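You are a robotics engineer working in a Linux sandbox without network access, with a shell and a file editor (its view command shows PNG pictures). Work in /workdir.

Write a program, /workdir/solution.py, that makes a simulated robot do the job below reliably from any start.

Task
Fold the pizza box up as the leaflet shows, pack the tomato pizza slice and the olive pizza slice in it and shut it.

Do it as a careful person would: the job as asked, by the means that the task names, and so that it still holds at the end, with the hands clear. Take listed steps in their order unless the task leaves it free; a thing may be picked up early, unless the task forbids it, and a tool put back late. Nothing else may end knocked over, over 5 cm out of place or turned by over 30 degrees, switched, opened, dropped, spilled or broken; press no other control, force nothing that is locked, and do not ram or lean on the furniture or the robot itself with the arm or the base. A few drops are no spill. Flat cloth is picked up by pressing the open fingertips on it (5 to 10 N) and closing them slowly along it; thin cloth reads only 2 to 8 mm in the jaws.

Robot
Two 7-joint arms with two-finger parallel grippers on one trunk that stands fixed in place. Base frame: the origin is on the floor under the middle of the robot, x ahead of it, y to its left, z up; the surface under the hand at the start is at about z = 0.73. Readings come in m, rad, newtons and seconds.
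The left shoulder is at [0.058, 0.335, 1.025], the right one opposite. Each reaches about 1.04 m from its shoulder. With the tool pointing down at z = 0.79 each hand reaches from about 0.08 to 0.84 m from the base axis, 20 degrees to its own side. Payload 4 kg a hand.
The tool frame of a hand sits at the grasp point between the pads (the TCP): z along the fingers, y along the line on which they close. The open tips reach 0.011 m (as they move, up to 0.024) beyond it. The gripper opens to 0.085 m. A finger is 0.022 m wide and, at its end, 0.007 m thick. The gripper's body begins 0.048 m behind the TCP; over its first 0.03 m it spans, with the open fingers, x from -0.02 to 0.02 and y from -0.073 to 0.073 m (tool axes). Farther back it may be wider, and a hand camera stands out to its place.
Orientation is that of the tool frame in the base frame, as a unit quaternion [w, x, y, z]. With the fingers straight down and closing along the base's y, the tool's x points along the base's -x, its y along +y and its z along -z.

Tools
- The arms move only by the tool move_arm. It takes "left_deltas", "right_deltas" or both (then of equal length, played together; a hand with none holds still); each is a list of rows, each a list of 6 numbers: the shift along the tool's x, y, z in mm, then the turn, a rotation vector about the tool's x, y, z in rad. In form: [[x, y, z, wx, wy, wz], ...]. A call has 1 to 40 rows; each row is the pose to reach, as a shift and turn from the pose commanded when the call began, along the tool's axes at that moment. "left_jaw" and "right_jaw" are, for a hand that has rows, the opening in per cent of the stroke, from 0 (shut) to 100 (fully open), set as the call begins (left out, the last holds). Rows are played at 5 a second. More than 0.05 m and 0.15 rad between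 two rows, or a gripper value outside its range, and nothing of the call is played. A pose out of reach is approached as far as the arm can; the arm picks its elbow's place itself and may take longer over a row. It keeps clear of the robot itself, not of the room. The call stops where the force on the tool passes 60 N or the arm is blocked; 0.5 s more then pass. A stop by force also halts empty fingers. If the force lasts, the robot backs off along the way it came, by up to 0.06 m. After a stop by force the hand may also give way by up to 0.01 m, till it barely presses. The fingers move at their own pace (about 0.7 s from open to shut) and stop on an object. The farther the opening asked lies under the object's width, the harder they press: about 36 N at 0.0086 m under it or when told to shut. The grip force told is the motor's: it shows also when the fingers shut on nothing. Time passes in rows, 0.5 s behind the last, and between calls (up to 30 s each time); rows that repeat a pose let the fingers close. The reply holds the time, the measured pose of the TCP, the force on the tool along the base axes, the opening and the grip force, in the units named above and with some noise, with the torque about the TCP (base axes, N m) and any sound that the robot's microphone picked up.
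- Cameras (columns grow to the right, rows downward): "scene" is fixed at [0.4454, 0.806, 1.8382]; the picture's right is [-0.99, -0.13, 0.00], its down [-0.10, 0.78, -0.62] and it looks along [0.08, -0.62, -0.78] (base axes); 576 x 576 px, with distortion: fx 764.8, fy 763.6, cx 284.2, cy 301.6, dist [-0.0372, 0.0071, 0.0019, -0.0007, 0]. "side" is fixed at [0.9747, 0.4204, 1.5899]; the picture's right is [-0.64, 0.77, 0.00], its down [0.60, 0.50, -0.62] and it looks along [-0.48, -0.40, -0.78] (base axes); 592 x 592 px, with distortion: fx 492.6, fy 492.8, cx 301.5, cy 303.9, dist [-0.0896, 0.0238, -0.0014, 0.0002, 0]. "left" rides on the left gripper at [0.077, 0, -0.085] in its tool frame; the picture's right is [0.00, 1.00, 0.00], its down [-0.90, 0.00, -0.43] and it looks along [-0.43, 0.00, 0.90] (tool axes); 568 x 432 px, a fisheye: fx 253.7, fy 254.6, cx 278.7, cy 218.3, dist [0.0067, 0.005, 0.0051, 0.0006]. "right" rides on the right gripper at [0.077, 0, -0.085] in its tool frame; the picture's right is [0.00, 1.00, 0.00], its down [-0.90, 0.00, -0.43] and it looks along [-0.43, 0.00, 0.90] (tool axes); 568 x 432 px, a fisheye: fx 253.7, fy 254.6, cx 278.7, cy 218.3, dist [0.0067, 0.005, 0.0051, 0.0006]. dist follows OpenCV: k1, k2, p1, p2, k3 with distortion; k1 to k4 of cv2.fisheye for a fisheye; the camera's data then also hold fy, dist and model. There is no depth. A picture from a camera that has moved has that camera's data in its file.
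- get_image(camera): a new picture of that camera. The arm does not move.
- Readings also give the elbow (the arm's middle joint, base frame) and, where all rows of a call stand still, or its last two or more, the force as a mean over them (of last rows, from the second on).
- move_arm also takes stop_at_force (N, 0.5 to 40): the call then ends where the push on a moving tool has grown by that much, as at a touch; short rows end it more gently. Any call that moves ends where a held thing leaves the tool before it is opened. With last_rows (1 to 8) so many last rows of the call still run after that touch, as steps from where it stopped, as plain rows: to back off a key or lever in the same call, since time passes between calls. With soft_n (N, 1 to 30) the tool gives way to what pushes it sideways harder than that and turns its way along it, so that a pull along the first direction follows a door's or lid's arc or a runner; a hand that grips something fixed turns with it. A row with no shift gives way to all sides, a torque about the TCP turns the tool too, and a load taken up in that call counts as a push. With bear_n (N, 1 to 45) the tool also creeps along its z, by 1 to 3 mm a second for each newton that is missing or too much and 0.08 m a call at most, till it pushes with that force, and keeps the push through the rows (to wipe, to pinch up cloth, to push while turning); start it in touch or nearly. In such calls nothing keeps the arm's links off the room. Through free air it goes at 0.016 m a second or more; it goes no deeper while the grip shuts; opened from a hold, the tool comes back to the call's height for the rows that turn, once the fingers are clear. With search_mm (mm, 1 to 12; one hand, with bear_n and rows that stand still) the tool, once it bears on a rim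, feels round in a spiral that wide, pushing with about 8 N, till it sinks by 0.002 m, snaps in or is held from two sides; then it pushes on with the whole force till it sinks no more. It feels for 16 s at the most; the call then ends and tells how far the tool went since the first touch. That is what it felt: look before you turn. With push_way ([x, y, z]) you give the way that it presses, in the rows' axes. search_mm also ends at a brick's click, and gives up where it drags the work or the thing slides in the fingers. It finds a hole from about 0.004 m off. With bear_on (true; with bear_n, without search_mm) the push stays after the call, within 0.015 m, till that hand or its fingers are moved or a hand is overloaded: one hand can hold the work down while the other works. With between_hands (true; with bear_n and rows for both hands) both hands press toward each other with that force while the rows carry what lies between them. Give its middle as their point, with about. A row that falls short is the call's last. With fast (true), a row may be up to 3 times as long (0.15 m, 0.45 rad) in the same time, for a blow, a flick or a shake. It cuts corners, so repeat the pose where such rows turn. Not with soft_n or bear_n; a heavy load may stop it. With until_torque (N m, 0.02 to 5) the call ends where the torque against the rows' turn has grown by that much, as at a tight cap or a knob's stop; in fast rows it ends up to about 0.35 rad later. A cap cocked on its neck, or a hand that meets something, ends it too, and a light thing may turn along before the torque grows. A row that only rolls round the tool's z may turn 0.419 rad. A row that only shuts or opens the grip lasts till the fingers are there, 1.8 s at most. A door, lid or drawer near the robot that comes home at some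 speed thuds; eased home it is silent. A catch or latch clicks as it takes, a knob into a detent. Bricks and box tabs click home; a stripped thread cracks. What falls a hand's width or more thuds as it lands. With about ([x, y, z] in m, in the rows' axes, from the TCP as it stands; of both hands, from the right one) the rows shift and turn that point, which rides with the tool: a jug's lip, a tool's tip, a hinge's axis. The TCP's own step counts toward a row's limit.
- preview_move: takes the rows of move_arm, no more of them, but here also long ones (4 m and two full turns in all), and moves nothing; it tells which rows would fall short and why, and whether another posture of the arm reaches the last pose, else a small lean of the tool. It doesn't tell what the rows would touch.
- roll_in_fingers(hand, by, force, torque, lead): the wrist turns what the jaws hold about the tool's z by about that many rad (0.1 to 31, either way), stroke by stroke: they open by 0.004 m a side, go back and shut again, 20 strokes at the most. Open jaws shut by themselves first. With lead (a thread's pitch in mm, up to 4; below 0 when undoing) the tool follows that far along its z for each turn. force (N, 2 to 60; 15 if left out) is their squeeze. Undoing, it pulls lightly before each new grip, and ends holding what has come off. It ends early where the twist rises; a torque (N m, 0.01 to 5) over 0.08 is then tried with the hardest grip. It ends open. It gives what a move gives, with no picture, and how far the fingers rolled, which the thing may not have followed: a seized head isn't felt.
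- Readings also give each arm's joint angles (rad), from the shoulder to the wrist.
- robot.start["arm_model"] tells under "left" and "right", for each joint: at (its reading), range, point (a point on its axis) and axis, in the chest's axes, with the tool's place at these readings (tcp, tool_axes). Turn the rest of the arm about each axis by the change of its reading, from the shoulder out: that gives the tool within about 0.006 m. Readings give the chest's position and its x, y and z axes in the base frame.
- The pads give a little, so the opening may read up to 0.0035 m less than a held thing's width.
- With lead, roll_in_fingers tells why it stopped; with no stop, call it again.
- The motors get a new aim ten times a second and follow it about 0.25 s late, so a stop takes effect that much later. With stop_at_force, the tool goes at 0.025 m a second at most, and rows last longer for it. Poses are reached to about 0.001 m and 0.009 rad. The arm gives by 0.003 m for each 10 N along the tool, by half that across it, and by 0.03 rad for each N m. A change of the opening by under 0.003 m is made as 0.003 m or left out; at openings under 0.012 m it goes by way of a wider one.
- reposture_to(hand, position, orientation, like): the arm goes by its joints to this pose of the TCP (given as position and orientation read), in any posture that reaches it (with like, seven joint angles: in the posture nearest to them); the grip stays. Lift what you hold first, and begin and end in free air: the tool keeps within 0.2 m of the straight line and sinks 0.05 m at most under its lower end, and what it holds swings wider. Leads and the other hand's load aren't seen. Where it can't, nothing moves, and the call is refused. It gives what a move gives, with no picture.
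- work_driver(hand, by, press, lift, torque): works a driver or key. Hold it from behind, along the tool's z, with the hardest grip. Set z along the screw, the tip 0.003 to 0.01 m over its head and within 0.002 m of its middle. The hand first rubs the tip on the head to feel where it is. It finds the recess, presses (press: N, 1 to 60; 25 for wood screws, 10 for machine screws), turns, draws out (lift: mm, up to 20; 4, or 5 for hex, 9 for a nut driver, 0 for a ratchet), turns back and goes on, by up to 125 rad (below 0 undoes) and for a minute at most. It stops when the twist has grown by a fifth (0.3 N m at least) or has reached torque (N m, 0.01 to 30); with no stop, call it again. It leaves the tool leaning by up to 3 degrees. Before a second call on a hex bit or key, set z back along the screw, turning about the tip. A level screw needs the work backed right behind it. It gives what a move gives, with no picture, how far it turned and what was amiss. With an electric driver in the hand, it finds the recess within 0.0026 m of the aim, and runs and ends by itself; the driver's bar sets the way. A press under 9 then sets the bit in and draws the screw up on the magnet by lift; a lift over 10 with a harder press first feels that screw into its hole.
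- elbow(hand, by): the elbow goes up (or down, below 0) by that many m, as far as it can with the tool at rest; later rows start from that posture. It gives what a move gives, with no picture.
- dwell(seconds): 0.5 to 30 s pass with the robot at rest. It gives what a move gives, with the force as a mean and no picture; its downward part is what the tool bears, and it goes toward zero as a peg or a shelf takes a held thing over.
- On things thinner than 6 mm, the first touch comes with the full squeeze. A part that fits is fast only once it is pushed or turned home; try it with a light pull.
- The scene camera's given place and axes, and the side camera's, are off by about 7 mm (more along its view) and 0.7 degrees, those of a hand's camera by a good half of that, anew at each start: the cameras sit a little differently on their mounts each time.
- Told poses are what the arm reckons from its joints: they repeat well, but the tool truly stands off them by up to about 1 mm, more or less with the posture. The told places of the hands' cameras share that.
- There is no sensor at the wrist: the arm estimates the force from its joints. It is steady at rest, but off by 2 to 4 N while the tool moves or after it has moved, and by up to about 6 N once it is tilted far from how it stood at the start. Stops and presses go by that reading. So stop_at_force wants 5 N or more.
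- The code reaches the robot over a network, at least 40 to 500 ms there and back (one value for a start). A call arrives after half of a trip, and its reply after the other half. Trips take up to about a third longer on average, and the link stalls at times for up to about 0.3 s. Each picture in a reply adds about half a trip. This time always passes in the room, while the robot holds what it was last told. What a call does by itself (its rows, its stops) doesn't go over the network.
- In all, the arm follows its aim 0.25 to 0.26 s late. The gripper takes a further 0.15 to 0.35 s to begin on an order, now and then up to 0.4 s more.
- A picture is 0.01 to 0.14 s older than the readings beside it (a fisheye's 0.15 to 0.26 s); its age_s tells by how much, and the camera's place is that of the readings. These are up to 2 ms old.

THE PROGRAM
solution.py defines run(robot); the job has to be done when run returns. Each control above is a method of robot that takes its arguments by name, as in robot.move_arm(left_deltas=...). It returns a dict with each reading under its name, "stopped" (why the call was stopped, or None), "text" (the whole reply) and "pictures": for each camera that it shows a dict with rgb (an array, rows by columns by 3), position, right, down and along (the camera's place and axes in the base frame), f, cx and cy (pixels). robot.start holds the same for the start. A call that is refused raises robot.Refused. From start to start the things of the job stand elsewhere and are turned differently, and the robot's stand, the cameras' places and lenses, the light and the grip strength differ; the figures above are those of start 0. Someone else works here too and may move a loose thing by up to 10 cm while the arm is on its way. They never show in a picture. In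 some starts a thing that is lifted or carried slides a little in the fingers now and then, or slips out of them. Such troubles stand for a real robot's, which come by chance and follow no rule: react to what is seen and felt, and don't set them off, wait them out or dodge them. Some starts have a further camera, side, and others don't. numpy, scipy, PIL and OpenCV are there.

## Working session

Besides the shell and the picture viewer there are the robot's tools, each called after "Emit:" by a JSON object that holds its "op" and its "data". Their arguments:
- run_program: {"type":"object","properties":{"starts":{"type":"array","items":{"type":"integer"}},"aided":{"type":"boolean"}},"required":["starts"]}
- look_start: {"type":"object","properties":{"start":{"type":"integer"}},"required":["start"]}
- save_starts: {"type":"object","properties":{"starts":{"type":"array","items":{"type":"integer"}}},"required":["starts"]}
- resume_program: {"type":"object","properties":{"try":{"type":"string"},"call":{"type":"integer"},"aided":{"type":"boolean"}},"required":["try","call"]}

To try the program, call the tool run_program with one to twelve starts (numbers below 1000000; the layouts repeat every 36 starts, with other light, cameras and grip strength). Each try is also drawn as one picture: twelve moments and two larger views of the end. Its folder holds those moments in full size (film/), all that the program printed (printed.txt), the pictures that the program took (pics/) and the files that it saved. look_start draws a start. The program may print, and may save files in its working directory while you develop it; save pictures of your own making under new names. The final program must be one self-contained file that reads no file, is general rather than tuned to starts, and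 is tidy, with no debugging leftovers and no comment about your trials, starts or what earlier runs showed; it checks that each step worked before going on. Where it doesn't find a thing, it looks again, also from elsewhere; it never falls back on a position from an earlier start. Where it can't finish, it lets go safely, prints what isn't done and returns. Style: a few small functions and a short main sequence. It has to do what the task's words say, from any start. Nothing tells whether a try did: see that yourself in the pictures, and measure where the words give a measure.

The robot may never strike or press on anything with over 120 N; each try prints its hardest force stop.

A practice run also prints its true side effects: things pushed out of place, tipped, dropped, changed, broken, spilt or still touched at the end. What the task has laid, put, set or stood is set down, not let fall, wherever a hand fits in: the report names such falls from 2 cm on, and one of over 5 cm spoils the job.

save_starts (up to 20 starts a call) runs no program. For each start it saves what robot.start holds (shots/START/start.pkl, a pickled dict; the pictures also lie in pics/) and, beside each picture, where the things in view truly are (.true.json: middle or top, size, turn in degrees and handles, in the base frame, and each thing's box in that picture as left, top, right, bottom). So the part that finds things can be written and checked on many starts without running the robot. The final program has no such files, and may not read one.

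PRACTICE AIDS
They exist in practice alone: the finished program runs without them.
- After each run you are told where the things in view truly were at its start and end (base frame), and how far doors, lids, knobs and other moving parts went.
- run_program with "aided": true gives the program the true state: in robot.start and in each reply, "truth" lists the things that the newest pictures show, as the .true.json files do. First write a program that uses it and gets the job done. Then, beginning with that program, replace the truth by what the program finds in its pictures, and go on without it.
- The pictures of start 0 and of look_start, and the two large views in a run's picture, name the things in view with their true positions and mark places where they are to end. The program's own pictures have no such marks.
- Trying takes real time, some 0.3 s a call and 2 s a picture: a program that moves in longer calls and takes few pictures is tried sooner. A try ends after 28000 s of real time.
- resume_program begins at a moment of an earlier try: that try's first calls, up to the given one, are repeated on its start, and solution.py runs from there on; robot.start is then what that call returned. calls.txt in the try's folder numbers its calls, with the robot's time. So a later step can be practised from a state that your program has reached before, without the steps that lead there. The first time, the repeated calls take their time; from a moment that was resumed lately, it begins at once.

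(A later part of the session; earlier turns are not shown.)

```bash
cd /workdir; wc -l p/*.py; cat p/a_geo.py p/b_vis.py
```

```text
  116 p/a_geo.py
  187 p/b_vis.py
   56 p/c_vis.py
  115 p/d_arm.py
  105 p/e_job.py
  414 p/f_steps.py
  993 total
"""Fold a pizza box, pack two slices in it and shut it.

Lengths are in mm, angles in degrees, poses are 4 x 4 matrices. The box frame has its origin on
the table under the middle of the base, Y toward the lid and Z up. The box is folded with its
lid to the robot's right, so that X points at the robot.
"""
import re
from collections import namedtuple
from functools import partial

import cv2
import numpy as np
from scipy.optimize import least_squares
from scipy.spatial.transform import Rotation

TABLE, BENCH_END = 730.0, 450
HANDS = ("left", "right")
X, Y, Z = np.eye(3)


class Trouble(Exception):
    """A step cannot go on as planned."""


# ---------------------------------------------------------------- geometry

def sin(degrees):
    return np.sin(np.radians(degrees))


def cos(degrees):
    return np.cos(np.radians(degrees))


def wrap(degrees, lowest=-180, period=360):
    return (degrees - lowest) % period + lowest


def shift(offset):
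    pose = np.eye(4)
    pose[:3, 3] = offset
    return pose


def turn(degrees):
    """The pose turned by a rotation vector."""
    pose = np.eye(4)
    pose[:3, :3] = cv2.Rodrigues(np.radians(degrees, dtype=float))[0]
    return pose


def turn_of(pose):
    return np.degrees(Rotation.from_matrix(pose[:3, :3]).as_rotvec())


def apply(pose, points):
    return np.asarray(points) @ pose[:3, :3].T + pose[:3, 3]


def on_table(x, y, yaw):
    return shift((x, y, TABLE)) @ turn(yaw * Z)


def finger(tip, camera=180, lean=0, gap=0):
    """The tool's pose with its finger ends at `tip`, its camera toward the azimuth `camera`,
    the hand leaning toward +Y by `lean` and the jaws open by `gap`."""
    overhang = np.sqrt(57.15 ** 2 - (gap / 2 - 5.4) ** 2) - 32.4
    return shift(tip) @ turn(-lean * X) @ turn(camera * Z) @ turn(180 * X) @ shift(-overhang * Z)


# ---------------------------------------------------------------- the blank

Panel = namedtuple("Panel", "parent hinge outward outline")
BACK_HINGE, WALL, LID = 94.7, 52.0, 181.5


def strip(parent, y0, half0, y1, half1):
    """A panel that lies across the blank's middle line, hinged at y0."""
    outline = [(-half0, y0), (half0, y0), (half1, y1), (-half1, y1)]
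    return Panel(parent, y0 * Y, np.sign(y1 - y0) * Y, np.array(outline, float))


def blank():
    panels = {"base": strip(None, -94.6, 91, BACK_HINGE, 91),
              "front wall": strip("base", -94.6, 90, -146.8, 90),
              "wall top": strip("front wall", -146.8, 89, -151.4, 89),
              "inner wall": strip("wall top", -151.4, 88, -201.5, 85),
              "back wall": strip("base", BACK_HINGE, 90, BACK_HINGE + WALL, 90),
              "lid": strip("back wall", BACK_HINGE + WALL, 87.3, 328.2, 87.3),
              "flap": strip("lid", 328.2, 82, 372.4, 71)}
    side = np.array([(91, -92.2), (142, -92.2), (142, 92.2), (91, 92.2)])
    ear = np.array([(92, 92.2), (140.7, 92.2), (140.7, 129), (131, 149.6), (92, 149.6)])
    wing = np.array([(87.3, 151), (103, 159), (115, 171), (124, 186), (131, 203), (131, 305.5), (87.3, 324)])
    for name, s in (("near", 1), ("far", -1)):
        panels[f"{name} side"] = Panel("base", 91 * s * X, s * X, side * (s, 1))
        panels[f"{name} wing"] = Panel("lid", 87.3 * s * X, s * X, wing * (s, 1))
        for end, t in (("back", 1), ("front", -1)):
            panels[f"{name} {end} ear"] = Panel(f"{name} side", 92.2 * t * Y, t * Y, ear * (s, t) - (0, 1))
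    return panels


PANELS = blank()


def folded(frame, angles):
    """The corners of every panel in the base frame, with the hinges at these angles."""
    poses, corners = {None: frame @ shift(0.75 * Z)}, []
    for name, panel in PANELS.items():
        poses[name] = poses[panel.parent]
        if angles.get(name):
            fold = turn(angles[name] * np.cross(panel.outward, Z))
            poses[name] = poses[name] @ shift(panel.hinge) @ fold @ shift(-panel.hinge)
        corners.append(panel.outline @ poses[name][:3, :2].T + poses[name][:3, 3])
    return corners


# ---------------------------------------------------------------- seeing

CARD_TINT = 0.42  # by how much log(red / blue) of the card lies above that of the table


def table_tint(picture):
    """The tint that is frequent in the picture together with the tint of card."""
    rgb = cv2.GaussianBlur(picture["rgb"].astype(np.float32), (0, 0), 1.5)
    rgb = rgb[rgb.min(2) > 30]
    counts, bins = np.histogram(np.log(rgb[:, 0] / rgb[:, 2]), np.arange(-0.3, 1.3, 0.02))
    counts, apart = np.convolve(counts, [1, 2, 3, 2, 1], "same"), round(CARD_TINT / 0.02)
    return bins[np.argmax(counts[:-apart] * counts[apart:].astype(float))] + 0.01


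class View:
    """A picture of a hand's camera. `tint` is 0 on the table and 1 on card."""

    def __init__(self, hand, picture, mount, white):
        self.hand, self.picture, self.white = hand, picture, white
        self.told = shift(1000 * np.array(picture["position"]))
        self.told[:3, :3] = Rotation.from_matrix(
            np.column_stack([picture[axis] for axis in ("right", "down", "along")])).as_matrix()
        self.camera = self.mounted(mount)
        self.rgb = cv2.GaussianBlur(picture["rgb"].astype(np.float32), (0, 0), 0.7) + 1
        down, across = np.indices(self.rgb.shape[:2])
        down, across = (down - picture["cy"]) / picture["f"], abs(across - picture["cx"]) / picture["f"]
        self.rgb[(down > 0.27) | (down > 0.07) & (across < 0.16)] = np.nan
        self.tint = (np.log(self.rgb[..., 0] / self.rgb[..., 2]) - white) / CARD_TINT
        self.tint[~(self.rgb.max(2) > 32) | (self.tint > 1.6)] = np.nan

    def mounted(self, mount):
        return self.told @ shift(mount[:3]) @ turn(mount[3:])

    def sample(self, image, xy, z=TABLE):
        """The image's values at a two-dimensional array of places on a level plane."""
        rays = apply(np.linalg.inv(self.camera), np.dstack([xy, np.full(xy.shape[:2], z)]))
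        radius = np.hypot(rays[..., 0], rays[..., 1]) + 1e-9
        angle = np.arctan2(radius, rays[..., 2])
        scale = angle * np.polyval([*self.picture["dist"][::-1], 1], angle ** 2) / radius
        u = self.picture["f"] * scale * rays[..., 0] + self.picture["cx"]
        v = self.picture["fy"] * scale * rays[..., 1] + self.picture["cy"]
        u[angle > 1.15] = -9
        return cv2.remap(image, np.float32(u), np.float32(v), cv2.INTER_LINEAR, borderValue=[np.nan] * 4)

    def evidence(self, xy):
        """+1 where card is seen, -1 where the table is, 0 where neither."""
        return np.nan_to_num(np.clip(4 * self.sample(self.tint, xy) - 2, -1, 1))


def cast(camera, points):
    """Where the rays from a camera through these points meet the table."""
    eye = camera[:3, 3]
    return eye[:2] + (points[:, :2] - eye[:2]) * (eye[2] - TABLE) / np.maximum(eye[2] - points[:, 2:], 10)


def grid(middle, half, step):
    """Places in a square; the rows run along y."""
    offsets = np.arange(-half, half + step / 2, step)
    return np.dstack(np.meshgrid(middle[0] + offsets, middle[1] + offsets))


def paint(polygons, places):
    """1 at the places of a grid that these polygons cover."""
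    mask, step = np.zeros(places.shape[:2], np.float32), places[0, 1, 0] - places[0, 0, 0]
    for polygon in polygons:
        cv2.fillConvexPoly(mask, np.int32((polygon - places[0, 0]) / step * 16), 1, shift=4)
    return mask


def silhouette(view, place, angles):
    return [cast(view.camera, corners) for corners in folded(on_table(*place), angles)]


def best_match(evidence, places, templates):
    """The score and the (x, y, yaw) at which one of the templates, given by yaw, fits best."""
    best = (-np.inf, None)
    for yaw, template in templates:
        scores = cv2.filter2D(evidence, -1, template, borderType=cv2.BORDER_CONSTANT)
        index = np.unravel_index(scores.argmax(), scores.shape)
        if scores[index] > best[0]:
            best = (scores[index], np.array([*places[index], yaw]))
    return best


def search_box(views, place, angles, yaws):
    """The box's rough place, from where its silhouette covers the most card and the least table."""
    places = grid(place[:2], 600, 5)
    evidence = np.float32(sum(view.evidence(places) for view in views))

    def template(yaw):
        mask = sum(paint(silhouette(view, (*place[:2], yaw), angles), grid(place[:2], 400, 5)) for view in views)
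        return 1.5 * mask - 0.5 * cv2.dilate(mask, np.ones((7, 7)))
    return best_match(evidence, places, ((yaw, template(yaw)) for yaw in yaws))[1]


def search_angle(views, place, angles, name, candidates):
    """The angle of one hinge that explains the views best; the first candidate wins a tie."""
    places = grid(apply(on_table(*place), 85 * Y), 400, 2.5)
    evidence = [view.evidence(places) for view in views]
    scores = np.array([sum((paint(silhouette(view, place, {**angles, name: angle}), places) * seen).sum()
                           for view, seen in zip(views, evidence)) for angle in candidates])
    return candidates[np.argmax(scores > scores.max() - 15)]


def rim():
    """Points along the edges of all panels: each lies a share of the way between two corners."""
    rows, first = [], 0
    for panel in PANELS.values():
        for i, corner in enumerate(panel.outline):
            j = (i + 1) % len(panel.outline)
            count = int(np.linalg.norm(panel.outline[j] - corner) / 7)
            rows += [(first + i, first + j, (k + 1) / (count + 1)) for k in range(count)]
        first += len(panel.outline)
    start, end, share = np.array(rows).T
    return start.astype(int), end.astype(int), share[:, None]


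def rim_points(corners, which=slice(None), table=rim()):
    start, end, share = (column[which] for column in table)
    corners = np.vstack(corners)
    along = corners[end] - corners[start]
    return corners[start] + share * along, along


def find_edges(view, place, angles, reach):
    """Where the card's edge is seen within `reach` of the silhouette.

    Returns the indices of the rim points, their outward normals and the edge in the camera's frame."""
    corners = folded(on_table(*place), angles)
    points, along = rim_points(corners)
    flat = cast(view.camera, points)
    normal = (cast(view.camera, points + along / 100) - flat)[:, ::-1] * (1, -1)
    normal /= np.linalg.norm(normal, axis=1, keepdims=True) + 1e-9
    places = grid(np.mean(flat, axis=0), 500, 2)
    mask = paint(silhouette(view, place, angles), places)

    def covered(distance):
        cells = np.rint((flat + distance * normal - places[0, 0]) / 2).astype(int).clip(0, len(mask) - 1)
        return mask[cells[:, 1], cells[:, 0]] > 0
    normal[covered(5)] *= -1
    which = np.flatnonzero(covered(-5) & ~covered(5) & ~covered(9))
    offsets = np.arange(-reach - 4, reach + 4.1, 0.5)
    profile = view.sample(view.tint, flat[which, None] + offsets[:, None] * normal[which, None])
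    means = np.lib.stride_tricks.sliding_window_view(profile, 8, axis=1).mean(2)
    inner, outer = means[:, :-9], means[:, 9:]
    drop = np.where((inner > 0.5) & (outer < 0.5), inner - outer, 0)
    weight = np.clip(drop - 0.8 * drop.max(1, keepdims=True), 0, None) + 1e-9
    offset = weight @ offsets[8:-8] / weight.sum(1)
    good = (drop.max(1) > 0.4) & (abs(offset) < reach - 1)
    edge = np.c_[flat[which] + offset[:, None] * normal[which], np.full(len(which), TABLE)]
    return which[good], normal[which[good]], apply(np.linalg.inv(view.camera), edge[good])


def fit_box(views, place, angles, mounts=None):
    """Fit the box's place and bent hinges, and the cameras' `mounts` if given, to the card's edges.

    Returns the place, the angles, the mounts and how many points of the rim agree with the fit."""
    names = [name for name in angles if angles[name]]
    first = np.r_[place, 0, [angles[name] for name in names], [0.0] * (12 if mounts else 0)]
    leeway = np.r_[99, 99, 99, 1, [10] * len(names), [4, 4, 6, 0.5, 0.5, 0.5] * (2 if mounts else 0)]

    def unpack(values):
        return values[:3], {**angles, **dict(zip(names, values[4:]))}, \
            mounts and dict(zip(HANDS, values[-12:].reshape(2, 6)))

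    def misses(values, edges):
        place, angles, mounts = unpack(values)
        corners, rows = folded(on_table(*place), angles), []
        for view, (which, normal, edge) in zip(views, edges):
            camera = view.mounted(mounts[view.hand]) if mounts else view.camera
            gap = cast(camera, apply(camera, edge)) - cast(camera, rim_points(corners, which)[0])
            rows.append((gap * normal).sum(1) - values[3])
        return np.concatenate(rows)

    def cost(values, edges, scale):
        miss = misses(values, edges) / scale
        return np.r_[(values - first) / leeway, scale * np.sign(miss) * np.sqrt(np.log1p(miss ** 2))]

    values = first
    for reach in (24, 16, 10, 6):
        edges = [find_edges(view, *unpack(values)[:2], reach) for view in views]
        values = least_squares(cost, values, args=(edges, reach / 5), x_scale=np.minimum(leeway, 4), max_nfev=20).x
        for view in views if mounts else ():
            view.camera = view.mounted(unpack(values)[2][view.hand])
    return *unpack(values), abs(misses(values, edges))
```

```bash
cd /workdir; cat p/c_vis.py p/d_arm.py
```

```text
Slice = namedtuple("Slice", "place redness")
SLICE = np.array([(-62.5, -27, 0), (62.5, -27, 0), (62.5, 27, 0), (-62.5, 27, 0)])


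def slice_mask(place, places, margin=0):
    return paint([apply(on_table(*place), SLICE + margin * np.sign(SLICE))[:, :2]], places)


def slice_templates(yaws, step):
    """For each yaw, weights that give the mean over a slice less the mean around it."""
    for yaw in yaws:
        inner, outer = (slice_mask((0, 0, yaw), grid((0, 0), 84, step), margin) for margin in (-step / 2, 8))
        yield yaw, inner / inner.sum() - (outer - inner) / (outer - inner).sum()


def find_slices(view, middle, half):
    """The slices in a square of the table, told by their toppings' speckles of red and green."""
    places, found = grid(middle, half, 3), []
    rgb = view.sample(view.rgb, places, TABLE + 22)
    red = np.log(rgb[..., 0] / rgb[..., 1])
    warm = np.uint8((rgb[..., 0] > 1.3 * np.exp(view.white) * rgb[..., 2]) & (places[..., 1] < BENCH_END))
    warm = cv2.erode(cv2.morphologyEx(warm, cv2.MORPH_CLOSE, np.ones((7, 7))), np.ones((7, 7)))
    speckle = np.minimum(np.nan_to_num(abs(red - cv2.GaussianBlur(red, (5, 5), 2))) / 0.07, 1) * warm
    for _ in range(2):
        score, place = best_match(speckle, places, slice_templates(range(0, 180, 9), 3))
        if score > 0.2:
            found.append(measure_slice(view, place))
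            speckle[slice_mask(found[-1].place, places, 12) > 0] = 0
    return found


def measure_slice(view, place):
    """Fit a rectangle to the slice's warm colour."""
    places = grid(place[:2], 100, 1)
    rgb = view.sample(view.rgb, places, TABLE + 24)
    warmth = np.nan_to_num(rgb[..., 0] - np.exp(view.white) * rgb[..., 2])
    warmth = cv2.morphologyEx(warmth, cv2.MORPH_CLOSE, cv2.getStructuringElement(cv2.MORPH_ELLIPSE, (17, 17)))
    for spread in (16, 3):
        level = np.median(warmth[slice_mask(place, places, -8) > 0]) + 1
        evidence = np.clip(warmth / level - 0.6, 0, 0.3) * slice_mask(place, places, 24)
        place = best_match(evidence, places, slice_templates(place[2] + np.linspace(-spread, spread, 7), 1))[1]
    topping = np.nansum(rgb[slice_mask(place, places, -12) > 0], axis=0) + 1
    return Slice(place, topping[0] / topping[1])


def table_edge(views, y):
    """The x of the last long step from dark to bright in front of the robot."""
    places = grid((300, y), 400, 2)[:, 125:245]
    light = np.log(np.vstack([view.sample(view.rgb, places)[..., 0] for view in views]))
    rise = np.ma.median(np.ma.masked_invalid(light[:, 5:] - light[:, :-5]), axis=0).filled(0)
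    steps = np.flatnonzero(rise > 0.1)
    if not len(steps):
        raise Trouble("the table's edge is not seen")
    return places[0, steps[-1], 0]


# ---------------------------------------------------------------- moving

LOWEST_AZIMUTH = {"left": 150, "right": -150}  # each wrist turns once round from here
LEFT_SHOULDER, REACH, HAND = (58, 335, 1025), 705, 330  # from the shoulder to the wrist, and on to the tips
ELBOW_UP = [0.3, 0.3, 0.0, 1.55, 0.0, 1.35, -0.3]


def lean_and_azimuth(hand, pose):
    """How a hand leans from the vertical, as a rotation vector, and where its camera points."""
    axis = np.cross(-Z, pose[:3, 2])
    lean = axis / (np.linalg.norm(axis) + 1e-12) * np.degrees(np.arctan2(np.linalg.norm(axis), -pose[2, 2]))
    x, y = (turn(-lean) @ pose)[:2, 0]
    return np.r_[lean, wrap(np.degrees(np.arctan2(y, x)), LOWEST_AZIMUTH[hand])]


class Arms:
    """Leads the hands along paths of poses in the base frame."""

    def __init__(self, robot):
        self.robot, self.reading, self.clicks = robot, robot.start, 0
        self.aim = {hand: self.felt(hand) for hand in HANDS}

    def felt(self, hand):
        pose = shift(1000 * np.array(self.reading[f"{hand}_position"]))
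        pose[:3, :3] = Rotation.from_quat(np.roll(self.reading[f"{hand}_orientation"], -1)).as_matrix()
        return pose

    def gap(self, hand):
        return 1000 * self.reading[f"{hand}_gripper_width"]

    def rows(self, paths, speed, spin):
        rows, last = [], self.aim
        for poses in zip(*(np.reshape(path, (-1, 4, 4)) for path in paths.values())):
            steps = {hand: np.linalg.inv(last[hand]) @ pose for hand, pose in zip(paths, poses)}
            seconds = max(max(np.linalg.norm(step[:3, 3]) / speed, np.linalg.norm(turn_of(step)) / spin)
                          for step in steps.values())
            count = max(1, int(np.ceil(5 * seconds)))
            rows += [{hand: last[hand] @ shift(step[:3, 3] * k / count) @ turn(turn_of(step) * k / count)
                      for hand, step in steps.items()} for k in range(1, count + 1)]
            last = rows[-1]
        return rows

    def play(self, rows, gap, options):
        for hand in rows[0]:
            steps = [np.linalg.inv(self.aim[hand]) @ row[hand] for row in rows]
            options[f"{hand}_deltas"] = [[*step[:3, 3], *np.radians(turn_of(step))] for step in steps]
            if gap is not None:
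                options[f"{hand}_jaw"] = gap / 0.85
        self.reading = self.robot.move_arm(**options)
        self.clicks += sum(line.count("click") for line in self.reading["text"].split("\n") if "heard" in line)
        return self.reading["stopped"]

    def move(self, paths, speed=200, spin=38, gap=None, rest=0, pushing=False, **options):
        """Follow a pose or a list of poses with each hand named in `paths`; False if stopped at a touch.

        A hand that is `pushing` may lag behind its aim. One that is free and ends off its aim
        shows that the robot's own aim has shifted, as it does in bearing down."""
        rows = self.rows(paths, speed, spin)
        rows += rows[-1:] * rest
        while rows:
            batch, rows = rows[:40], rows[40:]
            stopped = self.play(batch, gap, dict(options))
            for hand, pose in batch[-1].items():
                miss = self.felt(hand)[:3, 3] - pose[:3, 3]
                short = f"{hand} hand out of reach" in self.reading["text"] and np.linalg.norm(miss) > 4
                self.aim[hand] = self.felt(hand) if stopped or short else \
                    shift(miss * (abs(miss) > 2) * (not pushing)) @ pose
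                stopped = stopped or short and f"the {hand} hand cannot reach"
            if stopped and "left the tool" in stopped:
                row = re.search(r"row (\d+)", stopped)
                rest_of_path = batch[int(row[1]) - 1 if row else -1:] + rows
                rows = self.rows({hand: [row[hand] for row in rest_of_path] for hand in paths}, 200, 40)
            elif stopped and "stop_at_force" in options:
                return False
            elif stopped:
                raise Trouble(stopped)
        return True

    def travel(self, goals, **options):
        """Go through free air, turning each wrist the way that its joint allows."""
        for last_try in (False, True):
            paths = {}
            for hand, goal in goals.items():
                ends = [np.r_[pose[:3, 3], lean_and_azimuth(hand, pose)] for pose in (self.aim[hand], goal)]
                paths[hand] = [shift(v[:3]) @ turn(v[3:6]) @ turn(v[6] * Z) @ turn(180 * X)
                               for v in np.linspace(*ends, 4)[1:]]
            try:
                return self.move(paths, **options)
            except Trouble as trouble:
                if last_try or "cannot reach" not in str(trouble):
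                    raise

    def lift(self, hands, height=120, speed=200):
        """Raise the hands straight up, so that their fingers end about this high over the table."""
        self.move({hand: shift(max(TABLE + height + 24 - self.aim[hand][2, 3], 0) * Z) @ self.aim[hand]
                   for hand in hands}, speed)

    def grip(self, hand, gap, rest=4):
        self.move({hand: self.aim[hand]}, gap=gap, rest=rest, pushing=True)

    def wait(self, seconds):
        self.reading = self.robot.dwell(seconds=seconds)

    def bear(self, hand, newtons=30):
        """Press straight down, and keep pressing until the hand is moved."""
        self.move({hand: self.aim[hand]}, rest=4, pushing=True,
                  bear_n=newtons, bear_on=True, push_way=list(-self.aim[hand][2, :3]))

    def reposture(self, hand, pose, like):
        quaternion = np.roll(Rotation.from_matrix(pose[:3, :3]).as_quat(), 1)
        self.reading = self.robot.reposture_to(hand=hand, position=list(pose[:3, 3] / 1000),
                                               orientation=list(quaternion), like=list(like))
        self.aim[hand] = self.felt(hand)
```

```bash
cd /workdir; cat p/e_job.py; cat w/dbg.py w/mk.py w/ed.py
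```

```text
# ---------------------------------------------------------------- what is known of the table

FOLDS = (90, 100, 80, 70, 60, 50, 40, 30, 20, 0)


class Job:
    """The arms, the cameras and what has been seen of the box."""

    def __init__(self, robot):
        self.robot, self.arms = robot, Arms(robot)
        self.mounts, self.whites = dict.fromkeys(HANDS, np.zeros(6)), {}
        self.place, self.angles = np.array([450.0, -150, 180]), dict.fromkeys(PANELS, 0)
        self.edge, self.slices = None, []

    @property
    def box(self):
        return on_table(*self.place)

    @property
    def board(self):
        """The y at which the board under the slices begins."""
        return min(apply(on_table(*piece.place), SLICE)[:, 1].min() for piece in self.slices) - 22

    def at(self, tip, camera=180, lean=0, gap=0):
        """A finger's pose, given in the box frame."""
        return self.box @ finger(tip, camera, lean, gap)

    def view(self, hand):
        picture = self.robot.get_image(camera=hand)["pictures"][hand]
        if hand not in self.whites:
            self.whites[hand] = table_tint(picture)
        return View(hand, picture, self.mounts[hand], self.whites[hand])

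    def locate(self, views, hinges=()):
        """The box's place, its angles and how many points of its rim are seen; a new place has to fit clearly better."""
        best = (self.place, self.angles, -20)
        found = search_box(views, self.place, self.angles, self.place[2] + np.arange(-40, 41, 4))
        for place in (self.place, found):
            angles = dict(self.angles)
            for name in hinges:
                angles[name] = search_angle(views, place, angles, name, FOLDS)
            place, angles, _, misses = fit_box(views, place, angles)
            if (misses < 2).sum() > 1.1 * best[2] + 12:
                best = (place, angles, (misses < 2).sum())
        return best

    def see(self, hands, hinges=()):
        """Find the box and the angles of these hinges from where the hands are."""
        place, angles, seen = self.locate([self.view(hand) for hand in hands], hinges)
        if seen < 50 * len(hands):
            raise Trouble("the box is not seen")
        self.place = place
        self.angles.update({name: angles[name] for name in hinges})

    def look(self, hinges=()):
        """Clear the box with both hands and see it from above; if that fails, from higher up."""
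        for height in (200, 320):
            self.arms.lift(HANDS, height - 90)
            spots = {"left": (self.place[0] - 30, self.place[1] + 100), "right": (self.place[0] - 30, self.place[1] - 200)}
            self.arms.travel({hand: finger((*spot, TABLE + height), 0) for hand, spot in spots.items()}, gap=0)
            try:
                return self.see(HANDS, hinges)
            except Trouble:
                if height == 320:
                    raise

    def hold(self, holder, spot, lean, worker, hover, camera=180):
        """Press the card down at `spot` with one hand and bring the other to the pose `hover`, from where it looks."""
        above, on = (self.at((*spot, z), camera, lean) for z in (80, 5 + 7 * abs(sin(lean))))
        self.arms.travel({holder: above, worker: hover}, gap=0)
        self.confirm(worker)
        self.arms.move({holder: on}, 120)
        self.arms.bear(holder)

    def confirm(self, hand):
        """Make sure that the box still lies where it was seen."""
        place, _, seen = self.locate([self.view(hand)])
        if seen > 35 and np.any(abs(place - self.place) > (12, 10, 4)):
            raise Trouble("the box has moved")

    def stretch(self, spot):
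        """The lean toward its own side that the left hand needs to reach this spot of the box."""
        x, y, _ = apply(self.box, (*spot, 0)) - LEFT_SHOULDER
        return -np.degrees(np.arcsin(np.clip((-y - np.sqrt(max(REACH ** 2 - x ** 2, 0))) / HAND, 0, 0.6)))


def survey(job):
    """See the flat blank with the cameras turned both ways, which also tells how they sit on the hands."""
    arms, views = job.arms, []
    arms.move({hand: shift(40 * Z) @ arms.aim[hand] for hand in HANDS}, gap=0)
    for camera, x in ((180, 470), (0, None)):
        for hand, y in zip(HANDS, (130, -250)):
            like = job.robot.start[f"{hand}_joint angles"] if camera else ELBOW_UP
            arms.reposture(hand, finger((x or job.place[0] - 20, y, TABLE + 320), camera), like)
        views += [job.view(hand) for hand in HANDS]
        job.place = search_box(views[-2:], job.place, {}, range(0, 360, 4))
    job.place, _, job.mounts, misses = fit_box(views, job.place, {}, mounts=True)
    if len(misses) < 300 or np.mean(misses < 1.5) < 0.85:
        raise Trouble("the views of the blank do not agree")
    job.edge = table_edge(views, job.place[1])
    job.slices = max((find_slices(view, (480, 100), 360) for view in views[::2]), key=len)
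    if not job.slices:
        raise Trouble("the slices are not seen")




# ================================================================ practice harness (not part of the final program)
import builtins, pickle, traceback, time as _time
np.set_printoptions(precision=1, suppress=True, linewidth=220)
def print(*a):
    with open('log.txt', 'a') as f: builtins.print(*a, file=f)
SHORT = {'near side': 'right side', 'far side': 'left side', 'near wing': 'right lid wing', 'far wing': 'left lid wing', 'flap': 'lid flap',
         **{f'{a} {e} ear': f'{b} {e} ear' for a, b in (('near', 'right'), ('far', 'left')) for e in ('front', 'back')}}
abbr = lambda n: ''.join(w[0] if i < len(n.split()) - 1 else w[:4] for i, w in enumerate(n.split()))
class Spy:
    def __init__(s, robot):
        s.r, s.start, s.Refused, s.n, s.T, s.t, s.seen, s.fresh = robot, robot.start, robot.Refused, BASE, {}, 0, {}, set()
        s.note(robot.start)
    def note(s, r):
        t = r.get('truth')
        if t:
            for x in (t['things'] if isinstance(t, dict) else t): s.T[x['name']] = x; s.fresh.add(x['name'])
        s.t = r.get('t', s.t)
    def angle(s, n): return s.T.get('pizza box ' + SHORT.get(n, n), {}).get('now')
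    def changes(s):
        o = []
        for n in PANELS:
            a = s.angle(n)
            if a is not None and abs(a - s.seen.get(n, 0)) > 2.5: s.seen[n] = a; o.append('%s=%.0f' % (abbr(n), a))
        for n, t in s.T.items():
            if n in ('pizza box', 'tomato pizza slice', 'olive pizza slice', 'serving board', 'pizza box leaflet'):
                k = np.r_[np.array(t['centre']) * 1000, t['yaw'] % 360, t['tilt']]
                if n not in s.seen or abs(k - s.seen[n]).max() > 2.5: s.seen[n] = k; o.append('%s%s' % (n.split()[0 if 'slice' in n else -1], k.round().astype(int).tolist()))
        return ' '.join(o)
    def __getattr__(s, name):
        def call(**kw):
            r = getattr(s.r, name)(**kw); s.n += 1; s.note(r)
            if name != 'get_image':
                extra = [l[:170] for l in r['text'].split('\n') if l and not l.startswith(('stopped: no', 'stopped: None', 't:', 'left_', 'right_', 'chest', 'left joints', 'right joints'))]
                who = [f.name for f in traceback.extract_stack()[:-1] if f.name not in ('play', 'move', 'run', 'attempt', '<module>', '_run', '_run_code', '_run_module_as_main', 'run_steps')][-2:]
                hs = [h for h in HANDS if h + '_deltas' in kw] or [kw.get('hand', 'left')]
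                print('%s%d t%.0f %s' % ('!' if extra else ' ', s.n, s.t, '.'.join(who)), *['%s F%s w%.0f/%.1f j7=%.1f' % (h[0], np.round(r[h + '_contact_force']).astype(int).tolist(), r[h + '_gripper_width'] * 1000, r[h + '_grasp_force'], r[h + '_joint angles'][6]) for h in hs], s.changes(), extra or '')
            return r
        return call
    def place(s):
        P = []; Q = []
        for n, q in ((' left side', (-91, 0)), (' right side', (91, 0)), (' front wall', (0, -94.6)), (' back wall', (0, 94.7)), (' lid flap', None), ('', (0, 0))):
            t = s.T.get('pizza box' + n)
            if t and q and 'pizza box' + n in s.fresh: P.append(t['pivot' if n else 'centre'][:2]); Q.append(q)
        if len(P) < 3: return None
        P = np.array(P) @ [1000, 1000j]; Q = np.array(Q) @ [1, 1j]
        r = ((P - P.mean()) * np.conj(Q - Q.mean())).sum(); r /= abs(r); c = P.mean() - r * Q.mean()
        return np.array([c.real, c.imag, np.degrees(np.angle(r)) % 360])
_see, _fit, _attempt, _survey, _find = Job.see, fit_box, attempt, survey, find_slices
LAST = {}
def fit_box(*a, **k):
    r = _fit(*a, **k); LAST['q'] = '%d/%d' % ((r[3] < 2).sum(), len(r[3])); return r
def state(job): return dict(place=job.place, angles=job.angles, mounts=job.mounts, whites=job.whites, edge=job.edge, slices=[tuple(p) for p in job.slices])
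def report(job, tag, hinges=()):
    spy = job.robot; tr = spy.place()
    err = None if tr is None else np.r_[job.place[:2] - tr[:2], wrap(job.place[2] - tr[2])]
    off = ['%s %.0f/%.0f' % (abbr(n), a, spy.angle(n)) for n, a in job.angles.items() if spy.angle(n) is not None and (n in hinges or abs(a - spy.angle(n)) > 14 and 'ear' not in n)]
    print('%s%d %s' % ('*' if err is not None and abs(err).max() > 2.5 else '-', spy.n, tag), job.place, 'err', err, LAST.get('q'), *off, spy.changes())
def see(job, hands, hinges=(), **k):
    spy = job.robot; spy.fresh.clear(); before = pickle.loads(pickle.dumps(state(job))); n = spy.n
    try: return _see(job, hands, hinges, **k)
    finally:
        report(job, 'see ' + ''.join(h[0] for h in hands), hinges)
        LOG.append(dict(n=n, hands=list(hands), hinges=list(hinges), before=before, truth=spy.place(), angles={a: spy.angle(a) for a in PANELS})); pickle.dump(LOG, open('sees.pkl', 'wb'))
Job.see = see; LOG = []
_locate = Job.locate
def locate(job, views, hinges=()):
    if len(views) == 1: job.robot.fresh.clear()
    r = _locate(job, views, hinges); LAST['q'] = r[2]; d = r[0] - job.place
    if len(views) == 1 and (r[2] < 45 or np.any(abs(d) > (6, 6, 2))): print('*%d confirm' % job.robot.n, d, r[2])
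    return r
Job.locate = locate
def find_slices(*a):
    r = _find(*a); print('-  slices', [(p.place.round().tolist(), round(float(p.redness), 2)) for p in r]); return r
def attempt(job, step):
    print('#STEP', step.name, 'call', job.robot.n, 't%.0f' % job.robot.t); pickle.dump(state(job), open('state_%d.pkl' % job.robot.n, 'wb'))
    _attempt(job, step)
def survey(job):
    if STATE:
        job.__dict__.update(STATE); job.slices = [Slice(*p) for p in job.slices]; return
    _survey(job); report(job, 'survey'); print('-  edge', job.edge, 'board', job.board, job.mounts)
_run = run
def run(robot):
    spy = Spy(robot); STEPS[:] = STEPS[FIRST:LAST_STEP]
    try: _run(spy)
    except Exception: print('!CRASH', traceback.format_exc())
    print('#END call', spy.n, 't%.0f' % spy.t, {abbr(n): round(spy.angle(n)) for n in PANELS if spy.angle(n) is not None})
"""mk.py [final] | [first last [run call]]: build solution.py"""
import sys,glob,pickle,numpy as np
src=''.join(open(f).read() for f in sorted(glob.glob('/workdir/p/*.py')))
a=sys.argv[1:]
if a!=['final']:
    first,last=(int(a[0]),int(a[1])) if a else (0,99); st=None; base=0
    if len(a)>2:
        base=int(a[3]); st=pickle.load(open(glob.glob(f'/workdir/runs/{a[2]}*/state_{base}.pkl')[0],'rb'))
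    np.set_printoptions(precision=5,linewidth=10**6)
    src+='\nfrom numpy import array\nFIRST,LAST_STEP,BASE,STATE=%d,%d,%d,%r\n'%(first,last,base,st)+open('/workdir/w/dbg.py').read()
open('/workdir/solution.py','w').write(src); compile(src,'s','exec')
def sub(f,a,b,n=1):
    f='/workdir/'+f; s=open(f).read(); assert s.count(a)>=1,(f,a); open(f,'w').write(s.replace(a,b) if n==0 else s.replace(a,b,n))
def between(f,a,b,new):
    f='/workdir/'+f; s=open(f).read(); i=s.index(a); j=s.index(b,i+1) if b else len(s); open(f,'w').write(s[:i]+new+s[j:])
```

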